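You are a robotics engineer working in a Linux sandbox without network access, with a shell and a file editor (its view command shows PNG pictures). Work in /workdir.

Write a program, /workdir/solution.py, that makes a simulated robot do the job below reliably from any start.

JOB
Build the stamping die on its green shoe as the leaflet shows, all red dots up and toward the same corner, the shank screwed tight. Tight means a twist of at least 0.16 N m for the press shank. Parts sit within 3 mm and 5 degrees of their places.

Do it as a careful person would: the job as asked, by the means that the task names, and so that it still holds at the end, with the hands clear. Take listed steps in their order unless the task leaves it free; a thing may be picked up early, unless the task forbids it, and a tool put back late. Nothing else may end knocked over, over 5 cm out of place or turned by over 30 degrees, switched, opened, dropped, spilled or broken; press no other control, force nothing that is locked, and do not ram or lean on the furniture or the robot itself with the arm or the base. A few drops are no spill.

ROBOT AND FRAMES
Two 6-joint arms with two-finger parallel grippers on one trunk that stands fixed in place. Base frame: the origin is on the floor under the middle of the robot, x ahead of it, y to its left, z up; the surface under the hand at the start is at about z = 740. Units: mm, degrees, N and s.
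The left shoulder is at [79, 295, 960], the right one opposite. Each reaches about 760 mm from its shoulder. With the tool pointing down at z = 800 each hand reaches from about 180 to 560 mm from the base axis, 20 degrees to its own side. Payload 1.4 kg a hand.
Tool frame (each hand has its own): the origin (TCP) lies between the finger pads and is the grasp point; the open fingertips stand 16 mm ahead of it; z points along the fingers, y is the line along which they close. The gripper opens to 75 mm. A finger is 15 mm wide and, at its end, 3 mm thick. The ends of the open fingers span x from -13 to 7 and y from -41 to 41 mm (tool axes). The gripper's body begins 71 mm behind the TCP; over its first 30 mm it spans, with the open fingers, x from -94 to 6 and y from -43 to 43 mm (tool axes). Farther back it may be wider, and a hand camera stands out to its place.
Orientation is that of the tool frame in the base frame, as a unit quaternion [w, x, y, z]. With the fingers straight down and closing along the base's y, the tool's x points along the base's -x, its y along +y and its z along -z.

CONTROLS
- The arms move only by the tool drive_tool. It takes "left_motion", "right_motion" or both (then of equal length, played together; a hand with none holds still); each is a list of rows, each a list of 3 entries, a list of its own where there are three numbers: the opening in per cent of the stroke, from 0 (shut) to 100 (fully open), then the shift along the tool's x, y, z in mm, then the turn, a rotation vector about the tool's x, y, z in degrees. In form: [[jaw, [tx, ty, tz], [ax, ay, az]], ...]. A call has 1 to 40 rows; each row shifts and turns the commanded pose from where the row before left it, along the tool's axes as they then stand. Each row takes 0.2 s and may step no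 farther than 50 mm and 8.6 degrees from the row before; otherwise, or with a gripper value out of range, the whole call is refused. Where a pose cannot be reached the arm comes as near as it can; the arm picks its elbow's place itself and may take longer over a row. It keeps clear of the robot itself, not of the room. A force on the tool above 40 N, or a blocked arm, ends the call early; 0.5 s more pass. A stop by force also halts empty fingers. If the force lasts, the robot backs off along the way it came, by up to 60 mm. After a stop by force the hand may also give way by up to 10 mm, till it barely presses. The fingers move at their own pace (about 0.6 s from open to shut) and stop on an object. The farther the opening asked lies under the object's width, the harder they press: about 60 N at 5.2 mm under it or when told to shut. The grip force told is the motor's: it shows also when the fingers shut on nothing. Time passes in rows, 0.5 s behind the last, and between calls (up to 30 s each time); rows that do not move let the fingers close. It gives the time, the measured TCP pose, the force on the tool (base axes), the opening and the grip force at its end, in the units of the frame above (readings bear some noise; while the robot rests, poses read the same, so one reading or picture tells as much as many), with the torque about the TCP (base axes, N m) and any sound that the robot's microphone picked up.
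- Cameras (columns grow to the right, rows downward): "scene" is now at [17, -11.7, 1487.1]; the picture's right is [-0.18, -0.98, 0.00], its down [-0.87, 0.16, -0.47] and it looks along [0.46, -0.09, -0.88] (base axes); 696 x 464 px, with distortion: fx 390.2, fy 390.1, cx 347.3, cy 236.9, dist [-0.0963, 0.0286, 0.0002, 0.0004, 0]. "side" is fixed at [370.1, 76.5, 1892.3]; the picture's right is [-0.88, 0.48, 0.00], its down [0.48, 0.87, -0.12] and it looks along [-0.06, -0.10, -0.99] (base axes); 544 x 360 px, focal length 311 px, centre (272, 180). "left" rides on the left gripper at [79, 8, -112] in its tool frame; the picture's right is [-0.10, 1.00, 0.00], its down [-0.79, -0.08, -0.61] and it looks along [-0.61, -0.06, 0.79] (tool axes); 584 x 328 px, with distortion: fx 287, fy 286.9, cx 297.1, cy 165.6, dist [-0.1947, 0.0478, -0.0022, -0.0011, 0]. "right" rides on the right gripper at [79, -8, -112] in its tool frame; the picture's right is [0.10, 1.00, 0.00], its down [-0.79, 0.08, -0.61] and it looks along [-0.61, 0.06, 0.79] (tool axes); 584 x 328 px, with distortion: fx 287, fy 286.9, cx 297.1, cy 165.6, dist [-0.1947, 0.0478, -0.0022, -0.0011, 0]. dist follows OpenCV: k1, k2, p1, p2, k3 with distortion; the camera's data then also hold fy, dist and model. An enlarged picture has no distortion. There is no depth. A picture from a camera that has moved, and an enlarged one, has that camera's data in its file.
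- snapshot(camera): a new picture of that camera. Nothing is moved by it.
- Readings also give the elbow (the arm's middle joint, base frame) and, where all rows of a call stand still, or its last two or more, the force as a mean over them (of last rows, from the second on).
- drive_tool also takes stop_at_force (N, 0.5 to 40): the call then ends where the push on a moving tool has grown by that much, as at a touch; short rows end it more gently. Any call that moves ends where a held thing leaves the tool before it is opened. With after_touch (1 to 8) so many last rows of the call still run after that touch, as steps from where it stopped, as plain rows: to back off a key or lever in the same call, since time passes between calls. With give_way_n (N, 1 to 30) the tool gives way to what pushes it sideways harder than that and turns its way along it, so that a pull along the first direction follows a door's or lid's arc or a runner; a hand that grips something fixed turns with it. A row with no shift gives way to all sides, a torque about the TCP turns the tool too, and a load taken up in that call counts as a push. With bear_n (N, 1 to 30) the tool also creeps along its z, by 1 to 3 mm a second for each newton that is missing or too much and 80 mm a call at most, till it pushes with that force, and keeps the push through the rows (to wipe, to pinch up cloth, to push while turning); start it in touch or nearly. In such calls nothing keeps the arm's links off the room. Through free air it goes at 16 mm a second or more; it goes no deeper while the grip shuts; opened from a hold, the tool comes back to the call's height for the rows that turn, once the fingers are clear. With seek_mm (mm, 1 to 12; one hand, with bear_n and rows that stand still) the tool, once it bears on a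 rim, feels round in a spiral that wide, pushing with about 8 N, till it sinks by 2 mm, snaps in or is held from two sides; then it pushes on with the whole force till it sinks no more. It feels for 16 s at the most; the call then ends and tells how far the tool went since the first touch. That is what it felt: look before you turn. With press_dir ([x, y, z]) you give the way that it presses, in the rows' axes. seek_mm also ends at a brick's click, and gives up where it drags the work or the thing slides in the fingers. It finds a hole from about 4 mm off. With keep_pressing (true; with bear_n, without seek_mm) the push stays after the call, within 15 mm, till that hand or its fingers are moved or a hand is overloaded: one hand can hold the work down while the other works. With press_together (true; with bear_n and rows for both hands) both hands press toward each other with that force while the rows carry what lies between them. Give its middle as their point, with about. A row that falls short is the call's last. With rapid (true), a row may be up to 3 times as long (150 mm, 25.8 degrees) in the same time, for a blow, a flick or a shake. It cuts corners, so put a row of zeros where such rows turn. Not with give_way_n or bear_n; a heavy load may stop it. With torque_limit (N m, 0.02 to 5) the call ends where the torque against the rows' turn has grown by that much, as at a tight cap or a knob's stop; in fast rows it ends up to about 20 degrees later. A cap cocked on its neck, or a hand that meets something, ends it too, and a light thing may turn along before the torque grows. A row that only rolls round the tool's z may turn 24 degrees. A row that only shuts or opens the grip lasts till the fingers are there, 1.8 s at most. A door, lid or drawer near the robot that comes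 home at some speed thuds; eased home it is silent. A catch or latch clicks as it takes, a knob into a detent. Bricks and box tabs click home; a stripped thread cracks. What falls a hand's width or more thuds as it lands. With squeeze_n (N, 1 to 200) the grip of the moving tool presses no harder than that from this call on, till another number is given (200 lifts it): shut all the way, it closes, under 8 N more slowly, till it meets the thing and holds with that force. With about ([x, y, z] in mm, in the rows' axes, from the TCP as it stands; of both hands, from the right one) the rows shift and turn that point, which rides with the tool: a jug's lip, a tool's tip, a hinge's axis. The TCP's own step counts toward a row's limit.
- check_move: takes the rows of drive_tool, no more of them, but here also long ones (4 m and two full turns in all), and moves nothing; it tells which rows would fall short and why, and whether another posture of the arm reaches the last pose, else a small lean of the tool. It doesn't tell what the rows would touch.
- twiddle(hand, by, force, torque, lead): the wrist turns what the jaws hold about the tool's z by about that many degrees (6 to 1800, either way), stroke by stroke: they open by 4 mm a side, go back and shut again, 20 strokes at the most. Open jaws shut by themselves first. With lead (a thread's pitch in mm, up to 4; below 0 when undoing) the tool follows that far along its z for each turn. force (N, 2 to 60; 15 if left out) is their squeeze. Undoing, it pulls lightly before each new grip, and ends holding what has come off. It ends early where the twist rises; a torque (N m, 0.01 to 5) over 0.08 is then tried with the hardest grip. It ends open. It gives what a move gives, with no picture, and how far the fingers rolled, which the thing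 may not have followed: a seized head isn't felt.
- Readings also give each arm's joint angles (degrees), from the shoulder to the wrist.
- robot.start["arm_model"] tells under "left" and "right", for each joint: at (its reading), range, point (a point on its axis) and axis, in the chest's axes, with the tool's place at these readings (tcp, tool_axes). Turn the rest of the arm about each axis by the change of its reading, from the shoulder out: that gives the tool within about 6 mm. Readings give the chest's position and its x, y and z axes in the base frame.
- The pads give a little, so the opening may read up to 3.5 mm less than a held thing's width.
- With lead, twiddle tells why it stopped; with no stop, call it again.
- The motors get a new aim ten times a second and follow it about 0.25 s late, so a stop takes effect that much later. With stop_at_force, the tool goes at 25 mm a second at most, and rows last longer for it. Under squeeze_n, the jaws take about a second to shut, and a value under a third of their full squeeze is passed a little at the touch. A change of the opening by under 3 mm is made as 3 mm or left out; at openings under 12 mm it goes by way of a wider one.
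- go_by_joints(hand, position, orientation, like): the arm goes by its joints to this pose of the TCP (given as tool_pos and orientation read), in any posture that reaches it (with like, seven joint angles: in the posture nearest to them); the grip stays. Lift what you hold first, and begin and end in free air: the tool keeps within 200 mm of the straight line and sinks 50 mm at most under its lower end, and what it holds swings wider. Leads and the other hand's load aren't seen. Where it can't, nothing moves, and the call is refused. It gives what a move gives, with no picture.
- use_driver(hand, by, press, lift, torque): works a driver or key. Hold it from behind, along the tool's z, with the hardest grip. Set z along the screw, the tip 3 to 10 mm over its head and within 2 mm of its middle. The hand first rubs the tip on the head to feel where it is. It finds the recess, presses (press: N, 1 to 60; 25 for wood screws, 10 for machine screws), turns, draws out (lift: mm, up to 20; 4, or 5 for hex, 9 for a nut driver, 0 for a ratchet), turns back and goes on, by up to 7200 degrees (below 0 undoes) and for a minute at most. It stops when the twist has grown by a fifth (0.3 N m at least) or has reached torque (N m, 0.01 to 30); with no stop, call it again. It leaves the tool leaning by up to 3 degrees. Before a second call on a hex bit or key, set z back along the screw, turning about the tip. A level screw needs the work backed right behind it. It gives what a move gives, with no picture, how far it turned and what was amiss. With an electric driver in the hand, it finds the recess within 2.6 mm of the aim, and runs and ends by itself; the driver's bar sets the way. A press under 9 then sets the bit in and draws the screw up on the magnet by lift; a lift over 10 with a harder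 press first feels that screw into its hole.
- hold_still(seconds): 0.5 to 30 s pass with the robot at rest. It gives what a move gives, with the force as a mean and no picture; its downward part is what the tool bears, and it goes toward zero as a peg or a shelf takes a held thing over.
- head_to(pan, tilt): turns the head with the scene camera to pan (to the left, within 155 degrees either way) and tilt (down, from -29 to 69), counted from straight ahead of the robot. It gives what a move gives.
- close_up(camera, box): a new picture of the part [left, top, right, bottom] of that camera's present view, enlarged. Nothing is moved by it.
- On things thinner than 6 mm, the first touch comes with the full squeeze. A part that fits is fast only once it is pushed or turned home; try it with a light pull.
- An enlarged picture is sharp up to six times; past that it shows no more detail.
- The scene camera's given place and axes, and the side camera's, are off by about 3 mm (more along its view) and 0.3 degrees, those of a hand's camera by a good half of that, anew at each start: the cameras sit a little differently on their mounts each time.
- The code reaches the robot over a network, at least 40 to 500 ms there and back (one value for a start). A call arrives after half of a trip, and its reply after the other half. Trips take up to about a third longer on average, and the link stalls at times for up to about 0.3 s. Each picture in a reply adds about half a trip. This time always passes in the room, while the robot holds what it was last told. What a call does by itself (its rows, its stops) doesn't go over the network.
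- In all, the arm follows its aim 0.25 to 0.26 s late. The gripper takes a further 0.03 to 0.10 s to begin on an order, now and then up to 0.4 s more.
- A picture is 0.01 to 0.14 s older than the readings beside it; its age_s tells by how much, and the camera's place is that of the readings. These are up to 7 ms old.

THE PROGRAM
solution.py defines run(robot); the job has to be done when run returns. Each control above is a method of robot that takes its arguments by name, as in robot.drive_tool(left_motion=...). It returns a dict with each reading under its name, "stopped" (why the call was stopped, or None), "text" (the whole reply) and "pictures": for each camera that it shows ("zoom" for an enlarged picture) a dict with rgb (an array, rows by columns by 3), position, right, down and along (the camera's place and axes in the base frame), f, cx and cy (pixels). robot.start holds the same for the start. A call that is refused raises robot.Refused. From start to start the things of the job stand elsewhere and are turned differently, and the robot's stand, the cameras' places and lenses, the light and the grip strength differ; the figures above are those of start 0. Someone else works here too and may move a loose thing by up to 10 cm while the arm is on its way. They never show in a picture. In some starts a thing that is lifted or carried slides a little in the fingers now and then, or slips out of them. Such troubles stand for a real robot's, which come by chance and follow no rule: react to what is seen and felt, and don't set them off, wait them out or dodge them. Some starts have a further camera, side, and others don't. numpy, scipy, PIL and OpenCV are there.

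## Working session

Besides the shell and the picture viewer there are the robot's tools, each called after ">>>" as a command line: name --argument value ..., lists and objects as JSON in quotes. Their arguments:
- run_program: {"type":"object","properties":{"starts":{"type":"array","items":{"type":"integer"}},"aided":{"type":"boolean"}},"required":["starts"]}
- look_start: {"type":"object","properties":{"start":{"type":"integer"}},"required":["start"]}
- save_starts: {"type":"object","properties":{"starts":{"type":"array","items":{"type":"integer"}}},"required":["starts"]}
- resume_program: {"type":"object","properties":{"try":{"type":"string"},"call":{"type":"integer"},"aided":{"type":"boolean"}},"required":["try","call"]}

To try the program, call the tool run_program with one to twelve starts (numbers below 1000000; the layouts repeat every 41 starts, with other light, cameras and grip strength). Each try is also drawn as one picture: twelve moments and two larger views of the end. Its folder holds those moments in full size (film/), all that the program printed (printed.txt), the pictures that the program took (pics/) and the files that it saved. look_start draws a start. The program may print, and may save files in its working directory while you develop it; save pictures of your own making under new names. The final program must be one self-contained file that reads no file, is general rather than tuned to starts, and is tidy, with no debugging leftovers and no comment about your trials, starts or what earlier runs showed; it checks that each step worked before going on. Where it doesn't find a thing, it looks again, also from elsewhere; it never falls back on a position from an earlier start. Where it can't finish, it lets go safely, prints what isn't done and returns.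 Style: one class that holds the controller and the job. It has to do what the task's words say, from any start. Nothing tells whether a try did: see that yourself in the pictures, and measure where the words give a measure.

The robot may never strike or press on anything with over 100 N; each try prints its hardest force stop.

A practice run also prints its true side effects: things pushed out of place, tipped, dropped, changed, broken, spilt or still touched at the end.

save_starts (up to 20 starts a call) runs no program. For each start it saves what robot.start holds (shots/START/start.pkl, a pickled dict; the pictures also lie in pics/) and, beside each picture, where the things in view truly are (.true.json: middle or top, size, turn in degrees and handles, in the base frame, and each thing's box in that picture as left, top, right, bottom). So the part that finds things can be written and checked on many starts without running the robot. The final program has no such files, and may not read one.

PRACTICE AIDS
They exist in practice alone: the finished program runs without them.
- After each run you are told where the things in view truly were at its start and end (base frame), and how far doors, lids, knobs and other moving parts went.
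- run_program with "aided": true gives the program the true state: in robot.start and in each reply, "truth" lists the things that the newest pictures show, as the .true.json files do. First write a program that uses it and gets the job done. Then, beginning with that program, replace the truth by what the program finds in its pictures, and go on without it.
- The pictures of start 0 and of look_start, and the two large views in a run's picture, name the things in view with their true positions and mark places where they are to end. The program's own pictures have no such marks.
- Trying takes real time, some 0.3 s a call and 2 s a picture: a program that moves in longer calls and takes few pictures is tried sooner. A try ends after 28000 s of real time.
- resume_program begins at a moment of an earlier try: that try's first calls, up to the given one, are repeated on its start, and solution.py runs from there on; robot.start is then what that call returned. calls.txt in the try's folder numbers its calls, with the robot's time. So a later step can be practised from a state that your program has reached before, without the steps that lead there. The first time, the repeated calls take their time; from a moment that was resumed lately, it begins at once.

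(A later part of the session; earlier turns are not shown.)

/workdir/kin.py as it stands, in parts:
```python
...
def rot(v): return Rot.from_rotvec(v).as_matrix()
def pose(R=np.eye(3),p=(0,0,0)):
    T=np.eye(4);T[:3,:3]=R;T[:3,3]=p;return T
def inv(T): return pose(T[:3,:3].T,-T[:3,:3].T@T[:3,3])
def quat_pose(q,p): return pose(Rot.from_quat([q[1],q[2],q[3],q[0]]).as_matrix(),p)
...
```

```bash
cd /workdir; cat > dev.py <<'EOF'
import numpy as np, pickle, cv2
from kin import *
def tool(r,h): return quat_pose(r[h+'_orientation'],r[h+'_tool_pos'])
def down(p,yaw=0,tilt=0,lean=0):
    R=rot([0,0,np.radians(yaw)])@np.diag([-1.,1,-1])@rot([0,-np.radians(tilt),0])@rot([np.radians(lean),0,0])
    return pose(R,p)
class Dev:
    def __init__(s,robot):
        s.robot=robot; s.r=robot.start; s.jaw={'left':100,'right':100}; s.log=[]
    def rows(s,h,A,B,step=25,ang=6):
        rv=Rot.from_matrix(A[:3,:3].T@B[:3,:3]).as_rotvec(); d=B[:3,3]-A[:3,3]
        n=int(max(1,np.ceil(np.linalg.norm(d)/step),np.ceil(np.degrees(np.linalg.norm(rv))/ang)))
        out=[]
        for i in range(n):
            R=A[:3,:3]@rot(rv*i/n)
            out.append([s.jaw[h],(R.T@d/n).tolist(),np.degrees(rv/n).tolist()])
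        return out
    def move(s,h,T,step=30,ang=7,**kw):
        rows=s.rows(h,tool(s.r,h),T,step,ang)
        for i in range(0,len(rows),40):
            s.r=s.robot.drive_tool(**{h+'_motion':rows[i:i+40]},**kw)
            if s.r['stopped']: print('stopped',s.r['stopped']); break
        return s.r
    def grip(s,h,jaw,**kw):
        s.jaw[h]=jaw; s.r=s.robot.drive_tool(**{h+'_motion':[[jaw,[0,0,0],[0,0,0]]]},**kw); return s.r
    def snap(s,cam,tag=''):
        p=s.robot.snapshot(camera=cam)['pictures'][cam]; s.keep(tag,cam,p); return p
    def zoom(s,cam,box,tag=''):
        p=s.robot.close_up(camera=cam,box=[int(round(b)) for b in box])['pictures']['zoom']; s.keep(tag,cam,p); return p
    def keep(s,tag,cam,p):
        s.log.append((tag,cam,p,{k:v for k,v in s.r.items() if k!='pictures'}))
    def save(s): pickle.dump(s.log,open('log.pkl','wb'))
def project(p,X):
    X=np.atleast_2d(X)-p['position']; R=np.array([p['right'],p['down'],p['along']]); c=X@R.T
    x=c[:,:2]/c[:,2:]
    if 'dist' in p:
        k1,k2,p1,p2,k3=p['dist']; r2=(x**2).sum(1); a,b=x.T
        f=1+k1*r2+k2*r2**2
        x=np.c_[a*f+2*p1*a*b+p2*(r2+2*a*a),b*f+p1*(r2+2*b*b)+2*p2*a*b]
    return x*[p['f'],p.get('fy',p['f'])]+[p['cx'],p['cy']]
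EOF
cat > solution.py <<'EOF'
import sys
sys.path.insert(0,'/workdir')
from dev import *
def run(robot):
    d=Dev(robot); truth=robot.start['truth']
    d.move('left',down([250,520,1000],yaw=40))
    d.move('right',down([200,-560,1020],yaw=-50))
    p=d.snap('scene','all')
    for t in truth:
        u=project(p,t['centre'])[0]; w=58
        d.zoom('scene',[u[0]-w,u[1]-w*2/3,u[0]+w,u[1]+w*2/3],t['name'])
    for t in truth:
        if t['name'] in('tool block','guide pillar'): continue
        c=np.array(t['centre']); h='right' if c[1]<0 else 'left'
        sh=np.array([60,-300 if h=='right' else 300]); az=np.degrees(np.arctan2(*(c[:2]-sh)[::-1]))
        top=t['foot_top_z'][1]
        big=max(t['size'][:2])>100
        T=down([c[0],c[1],max(top+(70 if big else 35),0)],yaw=az,tilt=-15)
        if t['name']=='round punch': T=down([c[0]-20,c[1]-10,850],yaw=az,tilt=10)
        T[:2,3]+=0
        U=T.copy();U[2,3]=930
        d.move(h,U); d.move(h,T)
        p=d.snap(h,t['name']); u=project(p,c)[0]
        w=200 if big else 110
        d.zoom(h,[max(0,u[0]-w),max(0,u[1]-w*.56),min(584,u[0]+w),min(328,u[1]+w*.56)],t['name'])
        d.move(h,U)
        d.move(h,down([250,520,1000],yaw=40) if h=='left' else down([200,-560,1020],yaw=-50)) if False else None
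        if h=='left': d.move(h,down([300,300,960]))
        else: d.move(h,down([300,-300,960]))
    d.save()
EOF
```

```text
(no output)
```

>>> run_program --starts '[0]' --aided true

```text
start 0: the program ran to its end; ended at 99 s after 97 calls; force stops 0; side effects: none; picture: runs/004_start0/film.png
truly, at the start (base frame, mm): die shoe middle [306.0, -85.0, 756.0], turned 54.0 degrees; die insert middle [354.0, 97.0, 750.0], turned 30.0 degrees; guide pillar middle [560.0, -239.0, 802.0], turned -103.0 degrees; strip guide middle [252.0, 52.0, 747.0], turned 18.0 degrees; die spring middle [450.0, -140.0, 756.0], turned 105.0 degrees; guide pillar middle [550.0, -288.0, 802.0], turned -103.0 degrees; strip guide middle [446.0, -66.0, 747.0], turned 59.0 degrees; die spring middle [389.0, -240.0, 756.0], turned 155.0 degrees; stripper plate middle [265.0, 204.0, 744.0], turned 96.0 degrees; punch plate middle [475.0, 334.0, 746.0], turned 6.0 degrees; round punch middle [539.0, -337.0, 775.0], turned -103.0 degrees; square punch middle [291.0, -362.0, 769.0], turned -162.0 degrees; top plate middle [463.0, 106.0, 749.0], turned -76.0 degrees; press shank middle [426.0, -509.0, 753.0], turned -123.0 degrees; shank rest middle [380.0, -390.0, 745.0], turned -90.0 degrees; tool block middle [544.0, -313.0, 755.0], turned -103.0 degrees
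truly, at the end (base frame, mm): die shoe middle [306.0, -85.0, 756.0], turned 54.0 degrees; die insert middle [354.0, 97.0, 750.0], turned 30.0 degrees; guide pillar middle [560.0, -239.0, 802.0], turned -103.0 degrees; strip guide middle [252.0, 52.0, 747.0], turned 18.0 degrees; die spring middle [450.0, -140.0, 756.0], turned 105.0 degrees; guide pillar middle [550.0, -288.0, 802.0], turned -103.0 degrees; strip guide middle [446.0, -66.0, 747.0], turned 59.0 degrees; die spring middle [389.0, -240.0, 756.0], turned 155.0 degrees; stripper plate middle [265.0, 204.0, 744.0], turned 96.0 degrees; punch plate middle [475.0, 334.0, 746.0], turned 6.0 degrees; round punch middle [539.0, -337.0, 775.0], turned -103.0 degrees; square punch middle [291.0, -362.0, 769.0], turned -162.0 degrees; top plate middle [463.0, 106.0, 749.0], turned -76.0 degrees; press shank middle [426.0, -509.0, 753.0], turned -123.0 degrees; shank rest middle [380.0, -390.0, 745.0], turned -90.0 degrees; tool block middle [544.0, -313.0, 755.0], turned -103.0 degrees
```

```bash
cd /workdir; python3 -c "
import pickle,numpy as np
from PIL import Image
L=pickle.load(open('runs/004_start0/log.pkl','rb'))
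for i,(t,c,p,r) in enumerate(L): print(i,t,c,p['rgb'].shape,round(p['f']),end=' | ')
def mont(ix,name,n=2):
    ims=[L[i][2]['rgb'] for i in ix]
    H=max(i.shape[0] for i in ims);W=max(i.shape[1] for i in ims)
    M=np.zeros((H*((len(ims)+n-1)//n),W*n,3),np.uint8)
    for k,im in enumerate(ims): M[k//n*H:k//n*H+im.shape[0],k%n*W:k%n*W+im.shape[1]]=im
    Image.fromarray(M).save(name)
mont([17,18,20,22,24,30,32,34],'v/a.png')
mont([36,38,40,42,0,37],'v/b.png')
"
```

```text
0 all scene (464, 696, 3) 390 | 1 die shoe scene (460, 696, 3) 2313 | 2 die insert scene (460, 696, 3) 2266 | 3 guide pillar scene (460, 696, 3) 2238 | 4 strip guide scene (460, 696, 3) 2276 | 5 die spring scene (460, 696, 3) 2316 | 6 guide pillar scene (460, 696, 3) 2255 | 7 strip guide scene (460, 696, 3) 2318 | 8 die spring scene (460, 696, 3) 2273 | 9 stripper plate scene (460, 696, 3) 2223 | 10 punch plate scene (460, 696, 3) 2180 | 11 round punch scene (460, 696, 3) 2225 | 12 square punch scene (460, 696, 3) 2245 | 13 top plate scene (460, 696, 3) 2294 | 14 press shank scene (460, 696, 3) 2191 | 15 shank rest scene (460, 696, 3) 2243 | 16 tool block scene (460, 696, 3) 2238 | 17 die shoe right (328, 584, 3) 287 | 18 die shoe right (327, 584, 3) 353 | 19 die insert left (328, 584, 3) 287 | 20 die insert left (327, 584, 3) 724 | 21 strip guide left (328, 584, 3) 287 | 22 strip guide left (327, 584, 3) 723 | 23 die spring right (328, 584, 3) 287 | 24 die spring right (327, 584, 3) 722 | 25 strip guide right (328, 584, 3) 287 | 26 strip guide right (327, 584, 3) 722 | 27 die spring right (328, 584, 3) 287 | 28 die spring right (327, 584, 3) 721 | 29 stripper plate left (328, 584, 3) 287 | 30 stripper plate left (327, 584, 3) 355 | 31 punch plate left (328, 584, 3) 287 | 32 punch plate left (327, 584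, 3) 355 | 33 round punch right (328, 584, 3) 287 | 34 round punch right (327, 584, 3) 702 | 35 square punch right (328, 584, 3) 287 | 36 square punch right (327, 584, 3) 719 | 37 top plate left (328, 584, 3) 287 | 38 top plate left (327, 584, 3) 357 | 39 press shank right (328, 584, 3) 287 | 40 press shank right (327, 584, 3) 719 | 41 shank rest right (328, 584, 3) 287 | 42 shank rest right (327, 584, 3) 723 | 
```

View /workdir/v/a.png

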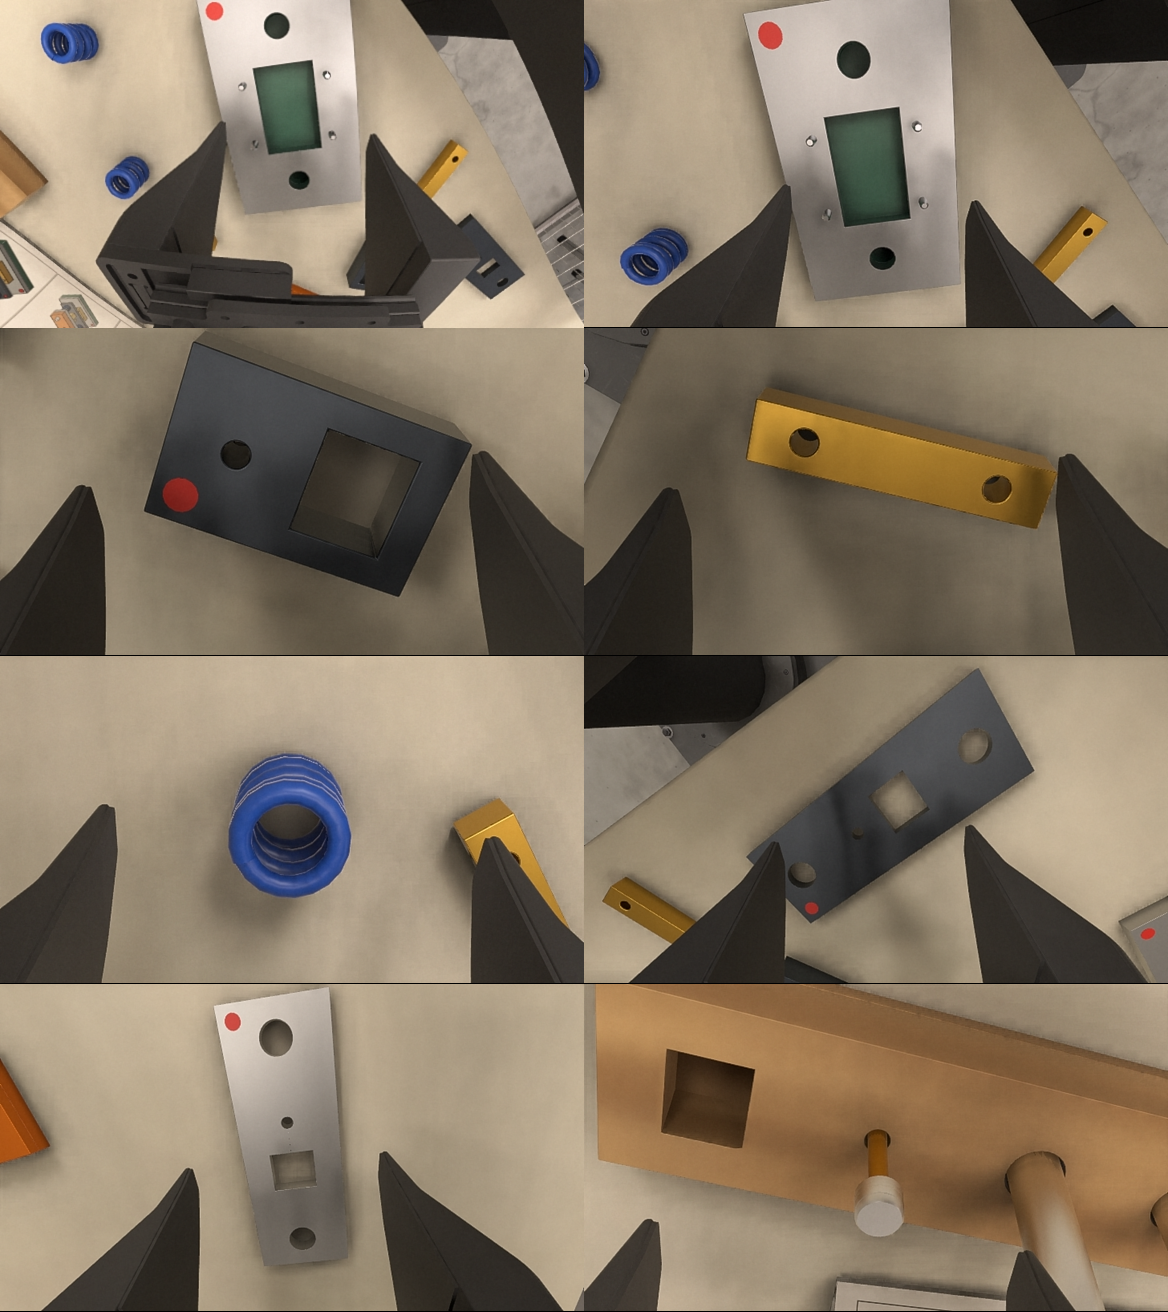

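View /workdir/v/b.png

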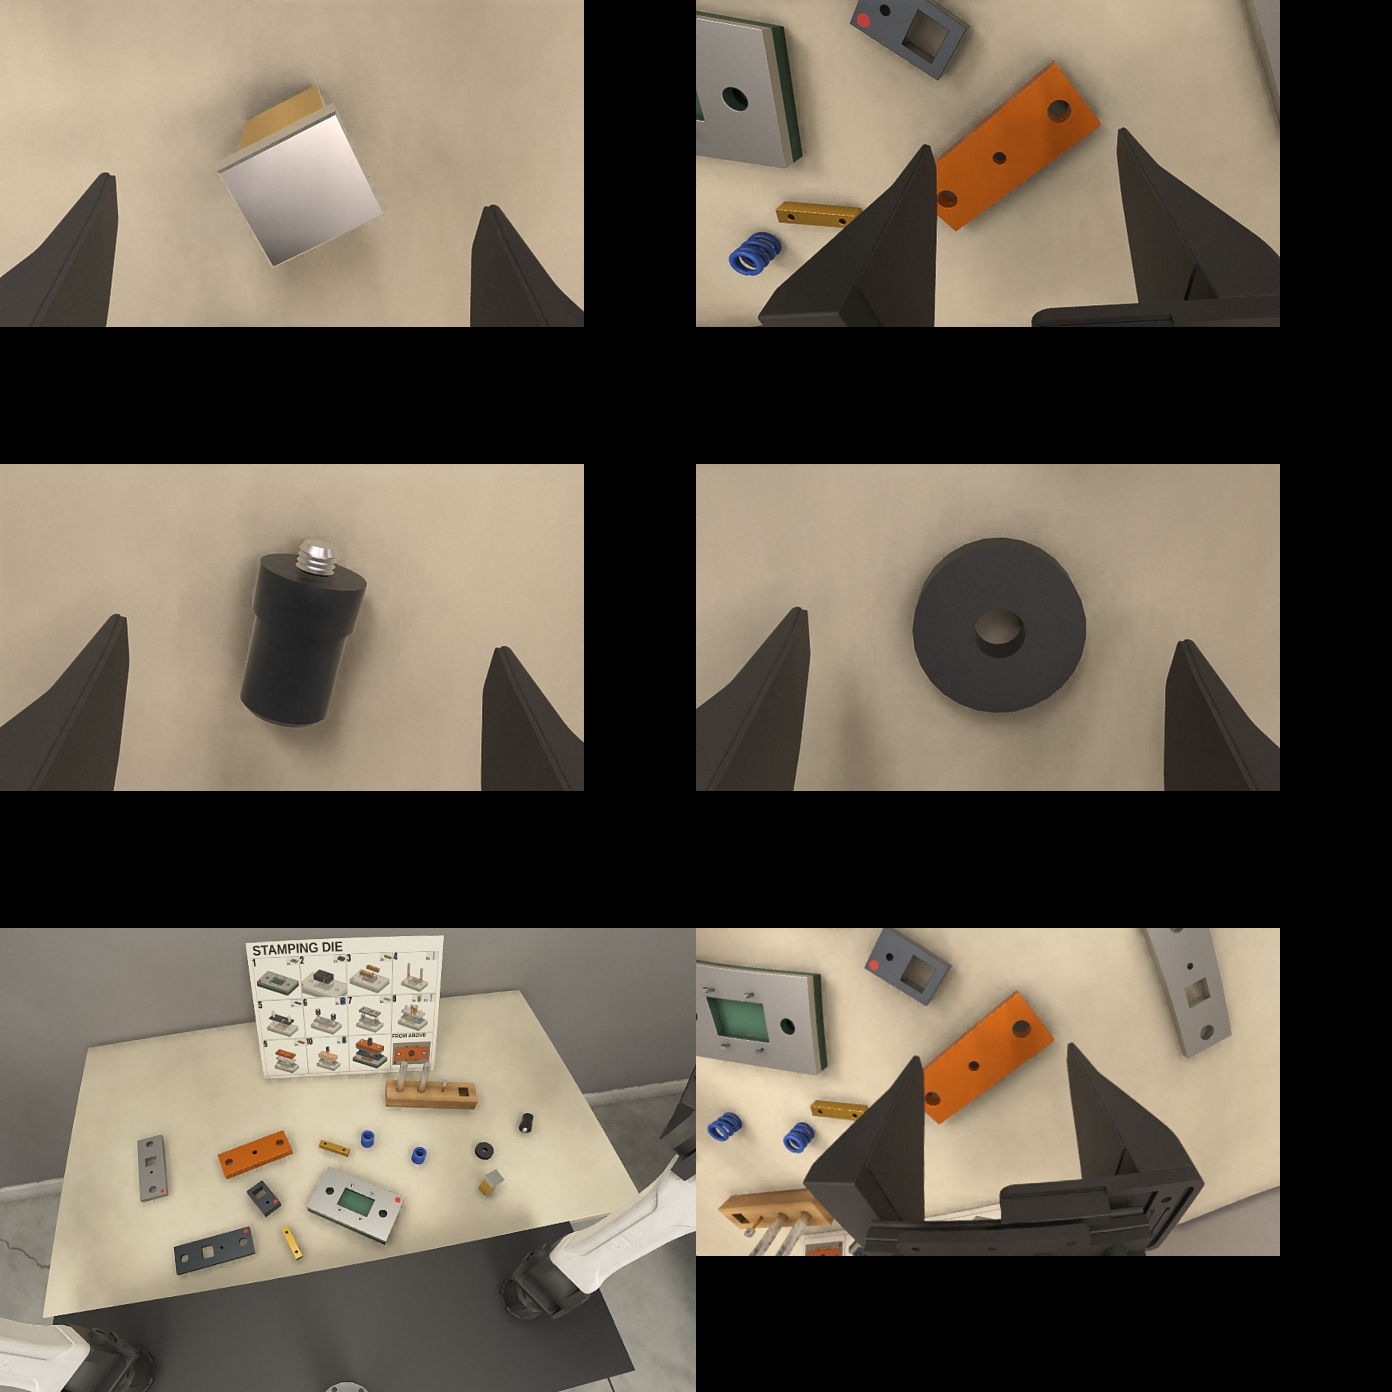

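```bash
cd /workdir
cat > vis.py <<'EOF'
import numpy as np, cv2
from scipy.spatial.transform import Rotation as Rot
from kin import rot,pose,inv

def rect(w,h,x=0,y=0):
    return ('rect',x,y,w/2,h/2)
def disc(d,x=0,y=0):
    return ('disc',x,y,d/2,d/2)

class Shape:
    def __init__(self,spacing=3.0):
        self.spacing=spacing; self.edges=np.zeros((0,7)); self.solids=[]; self.n=None
    def line(self,a,b,r=(0,0),n=None):
        a,b=np.array(a,float),np.array(b,float); L=np.linalg.norm(b-a)
        n=max(2,int(round(L/self.spacing+0.13))); s=(np.arange(n)[:,None]+.5)/n
        self.edges=np.vstack([self.edges,np.c_[a+s*(b-a),np.tile((b-a)/L,(n,1)),r[0]+s*(r[1]-r[0])]])
    def outline(self,o,z,r=0):
        kind,x,y,a,b=o
        if kind=='rect':
            c=[(x-a,y-b,z),(x+a,y-b,z),(x+a,y+b,z),(x-a,y+b,z)]
            for i in range(4): self.line(c[i-1],c[i])
        else:
            n=16 if a<5 else 28 if a<12 else 40; t=(np.arange(n)+.5)*2*np.pi/n; c,s=np.cos(t),np.sin(t)
            self.edges=np.vstack([self.edges,np.c_[x+a*c,y+a*s,np.full(n,z),-s,c,0*t,np.full(n,r)]])
        return self
    @staticmethod
    def planes(o,z0,z1,grow,top=None):
        kind,x,y,a,b=o; n=4 if kind=='rect' else 16
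        t=np.arange(n)*2*np.pi/n; c,s=np.cos(t),np.sin(t)
        d=np.where(np.arange(n)%2,b,a)*(1 if kind=='rect' or grow>0 else np.cos(np.pi/n))+grow
        k=0 if top is None else (a-top/2)/(z1-z0)
        return np.vstack([np.c_[c,s,np.full(n,k),d+c*x+s*y+k*z0],[0,0,1,z1+grow],[0,0,-1,-z0+grow]])
    def prism(self,o,z0,z1,holes=(),top=None,rims=(1,1)):
        kind,x,y,a,b=o
        o1=o if top is None else disc(top,x,y)
        if rims[0]: self.outline(o,z0)
        if rims[1]: self.outline(o1,z1)
        for h in holes:
            self.outline(h,z1); self.outline(h,z0)
        for k,hx,hy,ha,hb in (o,*holes):
            if k=='rect':
                for sx in(-1,1):
                    for sy in(-1,1): self.line((hx+sx*ha,hy+sy*hb,z0),(hx+sx*ha,hy+sy*hb,z1))
        if kind=='disc':
            for sg in(-1,1): self.line((x,y,z0),(x,y,z1),(sg*a,sg*o1[3]))
        self.solids.append((self.planes(o,z0,z1,-.15,top),[self.planes(h,z0,z1,.15) for h in holes]))
        return self
    def hull(self,pts):
        from scipy.spatial import ConvexHull
        e=np.unique(ConvexHull(pts).equations.round(6),axis=0)
        self.solids.append((np.c_[e[:,:3],-e[:,3]],[])); return self
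    def hides(self,eye,P):
        d=eye-P; hid=np.zeros(len(P),bool)
        def span(pl,P,d):
            den=d@pl[:,:3].T; t=(pl[:,3]-P@pl[:,:3].T)/np.where(np.abs(den)<1e-9,1e-9,den)
            return np.where(den<=-1e-9,t,0).max(1).clip(0),np.where(den>-1e-9,t,1).min(1).clip(None,1)
        for pl,holes in self.solids:
            a,b=span(pl,P,d); i=np.flatnonzero((a<b)&~hid)
            for h in holes:
                if len(i):
                    c,e=span(h,P[i],d[i]); i=i[(c>a[i]+1e-9)|(e<b[i]-1e-9)]
            hid[i]=True
        return hid
    def contour(self,eye):
        P,t,r=self.edges[:,:3],self.edges[:,3:6],self.edges[:,6:]
        v=eye-P; s=np.cross(t,v); D=np.linalg.norm(s,axis=1,keepdims=True)+1e-9; s/=D
        k=np.clip(np.abs(r)/D,0,1)
        return P+r*s*np.sqrt(1-k*k)+np.abs(r)*k*np.cross(s,t),t

def apply(T,P): return P@T[:3,:3].T+T[:3,3]
class View:
    def __init__(self,p):
        U,_,V=np.linalg.svd(np.array([p['right'],p['down'],p['along']]).T)
        self.T=pose(U@V,p['position']); self.f=p['f']; self.c=np.array([p['cx'],p['cy']]); self.rgb=p['rgb']
        self.img=cv2.GaussianBlur(p['rgb'].astype(np.float32),(0,0),0.9); self.size=np.array(p['rgb'].shape[1::-1])
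    def px(self,C): return self.f*C[...,:2]/C[...,2:]+self.c
    def samples(self,shape,T,others=()):
        eye=inv(T)[:3,3]; P,t=shape.contour(eye); C=apply(T,P); u=self.px(C)
        ok=(C[:,2]>5)&(u>3).all(1)&(u<self.size-4).all(1)
        i=np.flatnonzero(ok); i=i[~shape.hides(eye,P[i])]
        for s,To in others:
            Ti=inv(To); i=i[~s.hides(Ti[:3,3],apply(Ti,C[i]))]
        n=np.cross(C[i],t[i]@T[:3,:3].T)[:,:2]; n/=np.linalg.norm(n,axis=1,keepdims=True)+1e-9
        return i,u[i],n
    def peaks(self,u,n,W,k=4):
        s=np.arange(-W-2,W+3,dtype=np.float32); tn=np.c_[-n[:,1],n[:,0]]; prof=0
        for o in(-1.5,0,1.5):
            m=((u+o*tn)[:,None]+s[None,:,None]*n[:,None]).astype(np.float32)
            prof=prof+cv2.remap(self.img,m[...,0],m[...,1],cv2.INTER_LINEAR,borderMode=cv2.BORDER_REPLICATE)/3
        g=np.linalg.norm(prof[:,2:]-prof[:,:-2],axis=2)/2
        a,b,c=g[:,:-2],g[:,1:-1],g[:,2:]
        st=np.where((b>=a)&(b>c),b,0); off=s[2:-2]+.5*(a-c)/np.minimum(a-2*b+c,-1e-6)
        j=np.argsort(-st,axis=1)[:,:k]
        return np.take_along_axis(off,j,1),np.take_along_axis(st,j,1)
def twist(x): return pose(rot(x[3:]),x[:3])
def draw(view,items,name=None,others=()):
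    im=cv2.resize(view.rgb,None,fx=2,fy=2,interpolation=cv2.INTER_CUBIC)
    for s,T in items:
        i,u,n=view.samples(s,T,others)
        for p in u: cv2.circle(im,tuple(np.round((p*2+.5)*16).astype(int)),20,(0,255,0),-1,cv2.LINE_AA,4)
    if name: cv2.imwrite(name,im[...,::-1])
    return im
EOF
cat > meas.py <<'EOF'
from vis import *
from scipy.optimize import least_squares
def align(view,shape,T,R=60,rots=(-6,-3,0,3,6),scales=(0.92,0.96,1,1.04,1.08)):
    g=cv2.GaussianBlur(view.img,(0,0),1.5); gx=cv2.Sobel(g,-1,1,0)/8; gy=cv2.Sobel(g,-1,0,1)/8
    maps=[]
    for k in range(8):
        a=k*np.pi/8; m=np.linalg.norm(gx*np.cos(a)+gy*np.sin(a),axis=2); m2=np.linalg.norm(-gx*np.sin(a)+gy*np.cos(a),axis=2)
        m=np.clip(m-m2,0,None); m=m/(m+3); maps.append(np.pad(cv2.GaussianBlur(m,(0,0),1.5),R+5))
    best=(0,)
    for r in rots:
      for sc in scales:
        T1=T@pose(rot([0,0,np.radians(r)])); T1[:3,3]*=sc
        i,u,n=view.samples(shape,T1); b=np.round(np.arctan2(n[:,1],n[:,0])/np.pi*8).astype(int)%8
        S=0
        for (x,y),k in zip(np.round(u).astype(int),b): S=S+maps[k][y+5:y+5+2*R+1:2,x+5:x+5+2*R+1:2]
        S=S/max(len(i),1); j=np.unravel_index(np.argmax(S),S.shape)
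        if S[j]>best[0]: best=(S[j],T1,np.array([j[1]*2-R,j[0]*2-R]))
    T1=best[1].copy(); T1[:2,3]+=best[2]*T1[2,3]/view.f
    return T1
def measure(build,dims,free,views,Ts,Ws=(10,6,4,3,3),half=0.0):
    dims=dict(dims); Ts=list(Ts)
    for it,W in enumerate(Ws):
        sh=build(dims); obs=[]
        for v,T in zip(views,Ts):
            i,u,n=v.samples(sh,T); off,st=v.peaks(u,n,W)
            sc=st/(st+3)*np.exp(-(off/W)**2); j=sc.argmax(1); r=np.arange(len(i)); ok=st[r,j]>2
            obs.append((i[ok],(u+off[r,j][:,None]*n)[ok],n[ok]))
        fr=free if it>0 else []
        def res(x):
            d=dict(dims); d.update({k:dims[k]+x[a] for a,k in enumerate(fr)}); s=build(d); out=[]
            if len(s.edges)!=len(sh.edges): s=sh
            for a,(v,T,(i,u,n)) in enumerate(zip(views,Ts,obs)):
                y=x[len(fr)+6*a:][:6]; T1=T@twist(y*[1,1,1,.01,.01,.01]); P,_=s.contour(inv(T1)[:3,3])
                out.append(((v.px(apply(T1,P[i]))-u)*n).sum(1))
            return np.concatenate(out+[x*0.05])
        o=least_squares(res,np.zeros(len(fr)+6*len(views)),loss='cauchy',f_scale=max(W/6,.5),max_nfev=12)
        for a,k in enumerate(fr): dims[k]+=o.x[a]
        Ts=[T@twist(o.x[len(fr)+6*a:][:6]*[1,1,1,.01,.01,.01]) for a,T in enumerate(Ts)]
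    print({k:round(float(dims[k]),2) for k in free},'med',np.median(np.abs(o.fun)).round(2))
    return dims,Ts
EOF
cat > m1.py <<'EOF'
from meas import *
import pickle,sys
np.set_printoptions(precision=2,suppress=True,linewidth=150)
L=pickle.load(open('runs/004_start0/log.pkl','rb'))
truth=pickle.load(open('shots/0/start.pkl','rb'))
import json
tr={t['name']:t for t in json.load(open('shots/0/pics/000_scene.true.json'))['things'][::-1]}
def shoe(d):
    s=Shape(); s.prism(rect(170,100),d['h0'],d['h'],[rect(d['pw'],d['ph']),disc(d['hd'],d['hx']),disc(d['hd'],-d['hx'])])
    s.prism(rect(170,100),0,d['h0'])
    s.outline(disc(d['dd'],d['dx'],d['dy']),d['h'])
    for sx in(-1,1):
        for sy in(-1,1):
            s.prism(disc(d['pd'],sx*d['px'],sy*d['py']),d['h'],d['pz'],rims=(1,0)); s.prism(disc(d['pd'],sx*d['px'],sy*d['py']),d['pz'],33,top=d['pt'],rims=(0,1))
    return s
def plate(d):
    holes=[disc(d['hd'],d['hx']),disc(d['hd'],-d['hx']),disc(d['rd'],d['rx'])] if 'hd' in d else [disc(d['rd'],d['rx'])]
    if 'sw' in d: holes.append(rect(d['sw'],d['sh'],d['sx']))
    s=Shape(2.5); s.prism(rect(d['L'],d['W']),0,d['H'],holes)
    if 'dd' in d: s.outline(disc(d['dd'],d['dx'],d['dy']),d['H'])
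    return s
def guide(d):
    return Shape(2).prism(rect(68,d['W']),0,d['H'],[disc(d['hd'],d['hx']),disc(d['hd'],-d['hx'])])
jobs={'die shoe':(shoe,dict(h0=14,h=24,pw=66,ph=42,hd=17,hx=56,dd=12,dx=-75,dy=-40,pd=5,px=22,py=28,pz=31,pt=3),[1,18]),
'die insert':(plate,dict(L=64,W=40,H=20,rd=7,rx=-16,sw=22,sh=26,sx=12,dd=8,dx=-25,dy=-13),[2,20]),
'strip guide':(guide,dict(W=14,H=14,hd=6.5,hx=22),[4,22]),
'stripper plate':(plate,dict(L=152,W=56,H=8,hd=17.5,hx=56,rd=7,rx=-16,sw=22,sh=26,sx=12,dd=8,dx=-68,dy=-20),[9,30]),
'punch plate':(plate,dict(L=152,W=56,H=12,hd=17.5,hx=56,rd=7,rx=-16,sw=22,sh=26,sx=12,dd=8,dx=-68,dy=-20),[10,32]),
'top plate':(plate,dict(L=152,W=56,H=18,hd=17.5,hx=56,rd=10,rx=0),[13,38])}
ims=[]
for name,(b,d,ix) in jobs.items():
    t=tr[name]; Tw=pose(rot([0,0,np.radians(t['yaw'])]),[*t['centre'][:2],740])
    vs=[View(L[i][2]) for i in ix]
    Ts=[align(v,b(d),inv(v.T)@Tw) for v in vs]
    print(name); d,Ts=measure(b,d,[k for k in d if k not in('L',)],vs,Ts,Ws=(10,10,8,6,4,3,3))
    for v,T in zip(vs,Ts):
        E=Tw@inv(T)@inv(v.T); W=v.T@T; print('   seen at',W[:3,3]-Tw[:3,3],np.degrees(Rot.from_matrix(W[:3,:3]@Tw[:3,:3].T).as_rotvec()))
    ims.append(cv2.resize(draw(vs[0],[(b(d),Ts[0])]),(696,460),interpolation=cv2.INTER_AREA))
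cv2.imwrite('v/a.png',np.vstack([np.hstack(ims[i:i+2]) for i in(0,2,4)])[...,::-1])
EOF
time python3 m1.py
```

```text
die shoe
{'h0': 13.65, 'h': 23.62, 'pw': 65.62, 'ph': 41.67, 'hd': 17.1, 'hx': 58.19, 'dd': 11.92, 'dx': -74.38, 'dy': -39.63, 'pd': 4.88, 'px': 22.06, 'py': 29.18, 'pz': 30.73, 'pt': 2.59} med 0.15
   seen at [ 0.97  2.32 -0.91] [0.7  0.14 0.85]
   seen at [-1.66 -7.61  3.78] [-0.74  1.94 -0.09]
die insert
{'W': 39.93, 'H': 20.23, 'rd': 6.67, 'rx': -16.08, 'sw': 22.4, 'sh': 25.17, 'sx': 11.96, 'dd': 8.03, 'dx': -25.08, 'dy': -13.25} med 0.19
   seen at [ 0.5   2.07 -0.27] [-3.09 -2.   -0.19]
   seen at [-5.34  8.25  5.08] [1.5  2.33 0.29]
strip guide
{'W': 13.73, 'H': 13.47, 'hd': 6.52, 'hx': 22.19} med 0.14
   seen at [-0.63  2.59  0.29] [-0.97  0.7   0.11]
   seen at [-1.08 12.69  5.91] [3.39 2.12 0.54]
stripper plate
{'W': 56.11, 'H': 7.96, 'hd': 16.52, 'hx': 57.96, 'rd': 6.64, 'rx': -15.99, 'sw': 22.22, 'sh': 25.25, 'sx': 12.02, 'dd': 7.95, 'dx': -67.92, 'dy': -20.11} med 0.09
   seen at [-2.12  2.83  3.27] [0.19 0.22 0.44]
   seen at [-7.67  8.89  5.61] [1.99 1.8  0.84]
punch plate
{'W': 55.95, 'H': 10.35, 'hd': 16.7, 'hx': 57.99, 'rd': 6.31, 'rx': -15.96, 'sw': 21.41, 'sh': 25.93, 'sx': 11.65, 'dd': 7.74, 'dx': -67.98, 'dy': -20.15} med 0.25
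   seen at [-18.09  -8.94  28.69] [1.66 2.77 1.27]
   seen at [-8.45  0.5   6.25] [-0.74  2.83  0.75]
top plate
{'W': 55.93, 'H': 17.9, 'hd': 17.46, 'hx': 56.23, 'rd': 10.05, 'rx': -0.0} med 0.2
   seen at [-1.57  3.45  1.97] [ 0.28 -0.18  0.14]
   seen at [-11.03   7.63   1.57] [-0.06  1.63 -0.06]
real	0m11.404s
user	0m19.039s
sys	0m0.404s
```

View /workdir/v/a.png

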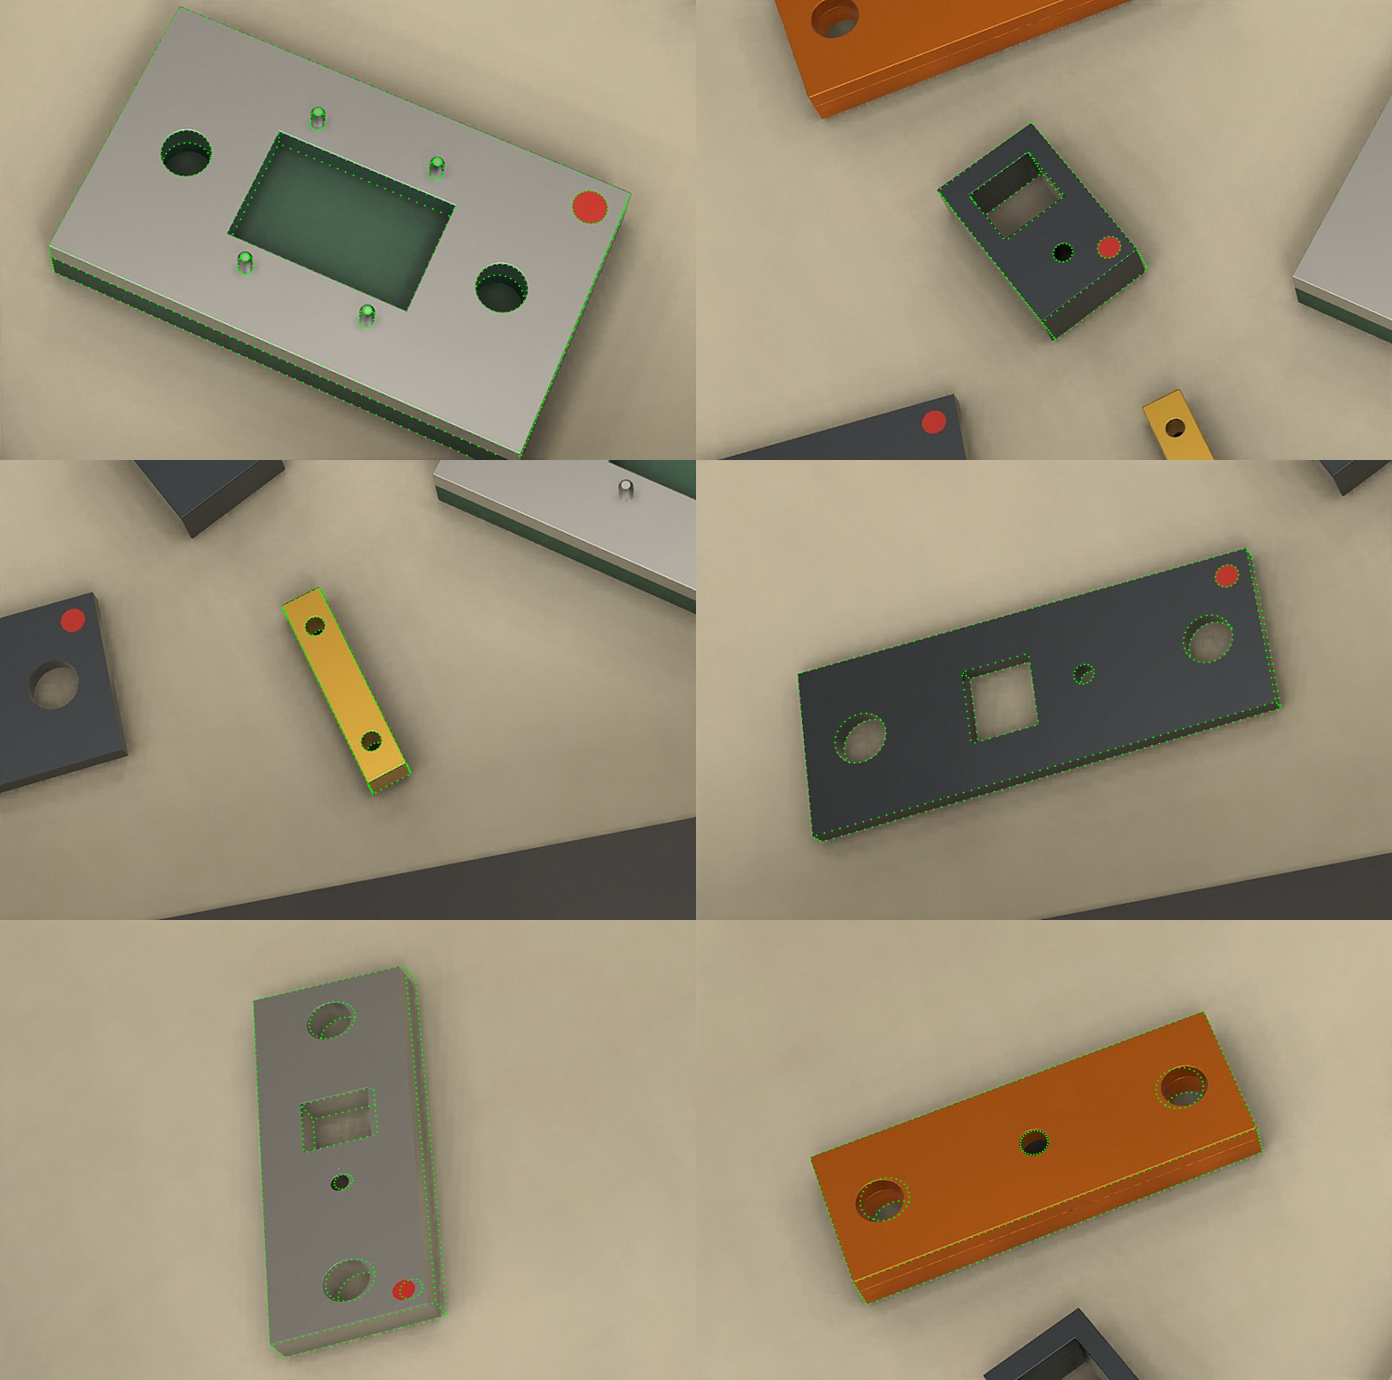

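```bash
cd /workdir; sed -i "s/hd=17.5,hx=56,rd=7,rx=-16,sw=22,sh=26/hd=16.6,hx=58,rd=6.6,rx=-16,sw=22.2,sh=25.2/g; s/hd=17.5,hx=56,rd=10/hd=16.6,hx=58,rd=10/; s/hd=17,hx=56,dd=12,dx=-75,dy=-40,pd=5,px=22,py=28/hd=17,hx=58,dd=12,dx=-74,dy=-39,pd=5,px=22,py=29/; s/pw=66,ph=42/pw=65.6,ph=41.6/; s/Ws=(10,10,8,6,4,3,3)/Ws=(8,5,4,3,3,3)/" m1.py; python3 m1.py | grep -v seen
cat > mont.py <<'EOF'
import numpy as np
from PIL import Image
def mont(ims,name,n=2):
    H=max(i.shape[0] for i in ims);W=max(i.shape[1] for i in ims)
    M=np.zeros((H*((len(ims)+n-1)//n),W*n,3),np.uint8)
    for k,im in enumerate(ims): M[k//n*H:k//n*H+im.shape[0],k%n*W:k%n*W+im.shape[1]]=im
    Image.fromarray(M).save(name)
EOF
cat > solution.py <<'EOF'
import sys
sys.path.insert(0,'/workdir')
from dev import *
def look_at(d,h,X,w,tag):
    p=d.robot.snapshot(camera=h)['pictures'][h]; u=project(p,X)[0]
    H,W=p['rgb'].shape[:2]; a=H/W
    d.zoom(h,[max(0,u[0]-w),max(0,u[1]-w*a),min(W,u[0]+w),min(H,u[1]+w*a)],tag)
def run(robot):
    d=Dev(robot); tr={t['name']:t for t in robot.start['truth']}
    # the gripper seen from the scene camera and from the other hand
    d.move('left',down([300,120,1000],yaw=-90,tilt=50))
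    for tag,T,jaw in (('side',down([330,-130,1010],yaw=0),100),('front',down([330,-130,1010],yaw=-90),100),('back',down([330,-130,1010],yaw=90),30),('flat',down([450,-130,1130],yaw=10,tilt=90),100),('flat2',down([450,-130,1130],yaw=10,tilt=90)@pose(rot([0,0,np.pi/2])),50)):
        d.jaw['right']=jaw; d.move('right',T); d.move('right',T)
        X=(tool(d.r,'right')@[0,0,-60,1])[:3]
        look_at(d,'scene',X,130,tag)
        if tag[:4]!='flat': look_at(d,'left',X,200,tag)
    d.jaw['right']=100
    d.move('right',down([330,-300,1000],yaw=0)); d.move('left',down([300,300,1000]))
    for jaw in (100,70,40,20,0):
        d.grip('right',jaw); d.zoom('right',[100,60,490,280],'jaw%d'%jaw)
    d.grip('right',100)
    for name,X,T,w in (('pillar',[550,-288,810],down([490,-288,880],tilt=20),120),('pillar top',[550,-288,850],down([490,-288,880],tilt=20),50),('punch',[539,-337,790],down([490,-345,830],yaw=-10,tilt=20),70),
        ('square',[291,-362,775],down([270,-330,850],yaw=-60,tilt=15),90),('square',[291,-362,775],down([280,-400,850],yaw=60,tilt=15),90),('spring',[389,-240,756],down([360,-240,800],tilt=20),60),
        ('shank',[426,-509,753],down([410,-470,810],yaw=-40,tilt=-20),70),('shank',[426,-509,753],down([410,-490,810],yaw=-75,tilt=0),70),('pin',[306+35,-85,770],down([330,-100,830],yaw=40,tilt=10),100)):
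        U=tool(d.r,'right'); 
        if np.linalg.norm(U[:3,3]-T[:3,3])>30:
            U[2,3]=max(U[2,3],890); d.move('right',U); U=T.copy(); U[2,3]=890; d.move('right',U); d.move('right',T)
        look_at(d,'right',X,w,name)
    d.save()
EOF
```

```text
die shoe
{'h0': 13.72, 'h': 23.7, 'pw': 65.66, 'ph': 41.66, 'hd': 17.13, 'hx': 58.22, 'dd': 11.92, 'dx': -74.37, 'dy': -39.62, 'pd': 5.07, 'px': 22.07, 'py': 29.22, 'pz': 30.82, 'pt': 2.62} med 0.14
die insert
{'W': 39.93, 'H': 20.2, 'rd': 6.66, 'rx': -16.08, 'sw': 22.4, 'sh': 25.14, 'sx': 11.96, 'dd': 8.03, 'dx': -25.08, 'dy': -13.25} med 0.19
strip guide
{'W': 13.73, 'H': 13.46, 'hd': 6.52, 'hx': 22.2} med 0.14
stripper plate
{'W': 56.11, 'H': 7.96, 'hd': 16.53, 'hx': 57.96, 'rd': 6.64, 'rx': -15.99, 'sw': 22.23, 'sh': 25.25, 'sx': 12.01, 'dd': 7.95, 'dx': -67.92, 'dy': -20.11} med 0.09
punch plate
{'W': 56.09, 'H': 11.92, 'hd': 16.7, 'hx': 57.97, 'rd': 6.39, 'rx': -15.9, 'sw': 21.61, 'sh': 25.32, 'sx': 11.94, 'dd': 7.86, 'dx': -67.87, 'dy': -20.06} med 0.13
top plate
{'W': 55.93, 'H': 17.91, 'hd': 16.68, 'hx': 58.03, 'rd': 10.04, 'rx': 0.0} med 0.18
```

>>> run_program --starts '[0]' --aided true

```text
start 0: the program ran to its end; ended at 73 s after 79 calls; force stops 0; side effects: none; picture: runs/005_start0/film.png
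truly, at the start (base frame, mm): die shoe middle [306.0, -85.0, 756.0], turned 54.0 degrees; die insert middle [354.0, 97.0, 750.0], turned 30.0 degrees; guide pillar middle [560.0, -239.0, 802.0], turned -103.0 degrees; strip guide middle [252.0, 52.0, 747.0], turned 18.0 degrees; die spring middle [450.0, -140.0, 756.0], turned 105.0 degrees; guide pillar middle [550.0, -288.0, 802.0], turned -103.0 degrees; strip guide middle [446.0, -66.0, 747.0], turned 59.0 degrees; die spring middle [389.0, -240.0, 756.0], turned 155.0 degrees; stripper plate middle [265.0, 204.0, 744.0], turned 96.0 degrees; punch plate middle [475.0, 334.0, 746.0], turned 6.0 degrees; round punch middle [539.0, -337.0, 775.0], turned -103.0 degrees; square punch middle [291.0, -362.0, 769.0], turned -162.0 degrees; top plate middle [463.0, 106.0, 749.0], turned -76.0 degrees; press shank middle [426.0, -509.0, 753.0], turned -123.0 degrees; shank rest middle [380.0, -390.0, 745.0], turned -90.0 degrees; tool block middle [544.0, -313.0, 755.0], turned -103.0 degrees
truly, at the end (base frame, mm): die shoe middle [306.0, -85.0, 756.0], turned 54.0 degrees; die insert middle [354.0, 97.0, 750.0], turned 30.0 degrees; guide pillar middle [560.0, -239.0, 802.0], turned -103.0 degrees; strip guide middle [252.0, 52.0, 747.0], turned 18.0 degrees; die spring middle [450.0, -140.0, 756.0], turned 105.0 degrees; guide pillar middle [550.0, -288.0, 802.0], turned -103.0 degrees; strip guide middle [446.0, -66.0, 747.0], turned 59.0 degrees; die spring middle [389.0, -240.0, 756.0], turned 155.0 degrees; stripper plate middle [265.0, 204.0, 744.0], turned 96.0 degrees; punch plate middle [475.0, 334.0, 746.0], turned 6.0 degrees; round punch middle [539.0, -337.0, 775.0], turned -103.0 degrees;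 square punch middle [291.0, -362.0, 769.0], turned -162.0 degrees; top plate middle [463.0, 106.0, 749.0], turned -76.0 degrees; press shank middle [426.0, -509.0, 753.0], turned -123.0 degrees; shank rest middle [380.0, -390.0, 745.0], turned -90.0 degrees; tool block middle [544.0, -313.0, 755.0], turned -103.0 degrees
```

```bash
cd /workdir; python3 -c "
import pickle
from mont import *
L=pickle.load(open('runs/005_start0/log.pkl','rb'))
for i,(t,c,p,r) in enumerate(L): print(i,t,c,round(p['f']),end=' | ')
mont([L[i][2]['rgb'] for i in range(8)],'v/a.png')
mont([L[i][2]['rgb'] for i in [9,12]+list(range(13,22))],'v/b.png',3)
"
```

```text
0 side scene 998 | 1 side left 347 | 2 front scene 998 | 3 front left 347 | 4 back scene 1004 | 5 back left 347 | 6 flat scene 975 | 7 flat2 scene 970 | 8 jaw100 right 373 | 9 jaw70 right 373 | 10 jaw40 right 373 | 11 jaw20 right 373 | 12 jaw0 right 373 | 13 pillar right 654 | 14 pillar top right 1663 | 15 punch right 1156 | 16 square right 885 | 17 square right 880 | 18 spring right 1344 | 19 shank right 1163 | 20 shank right 1151 | 21 pin right 787 | 
```

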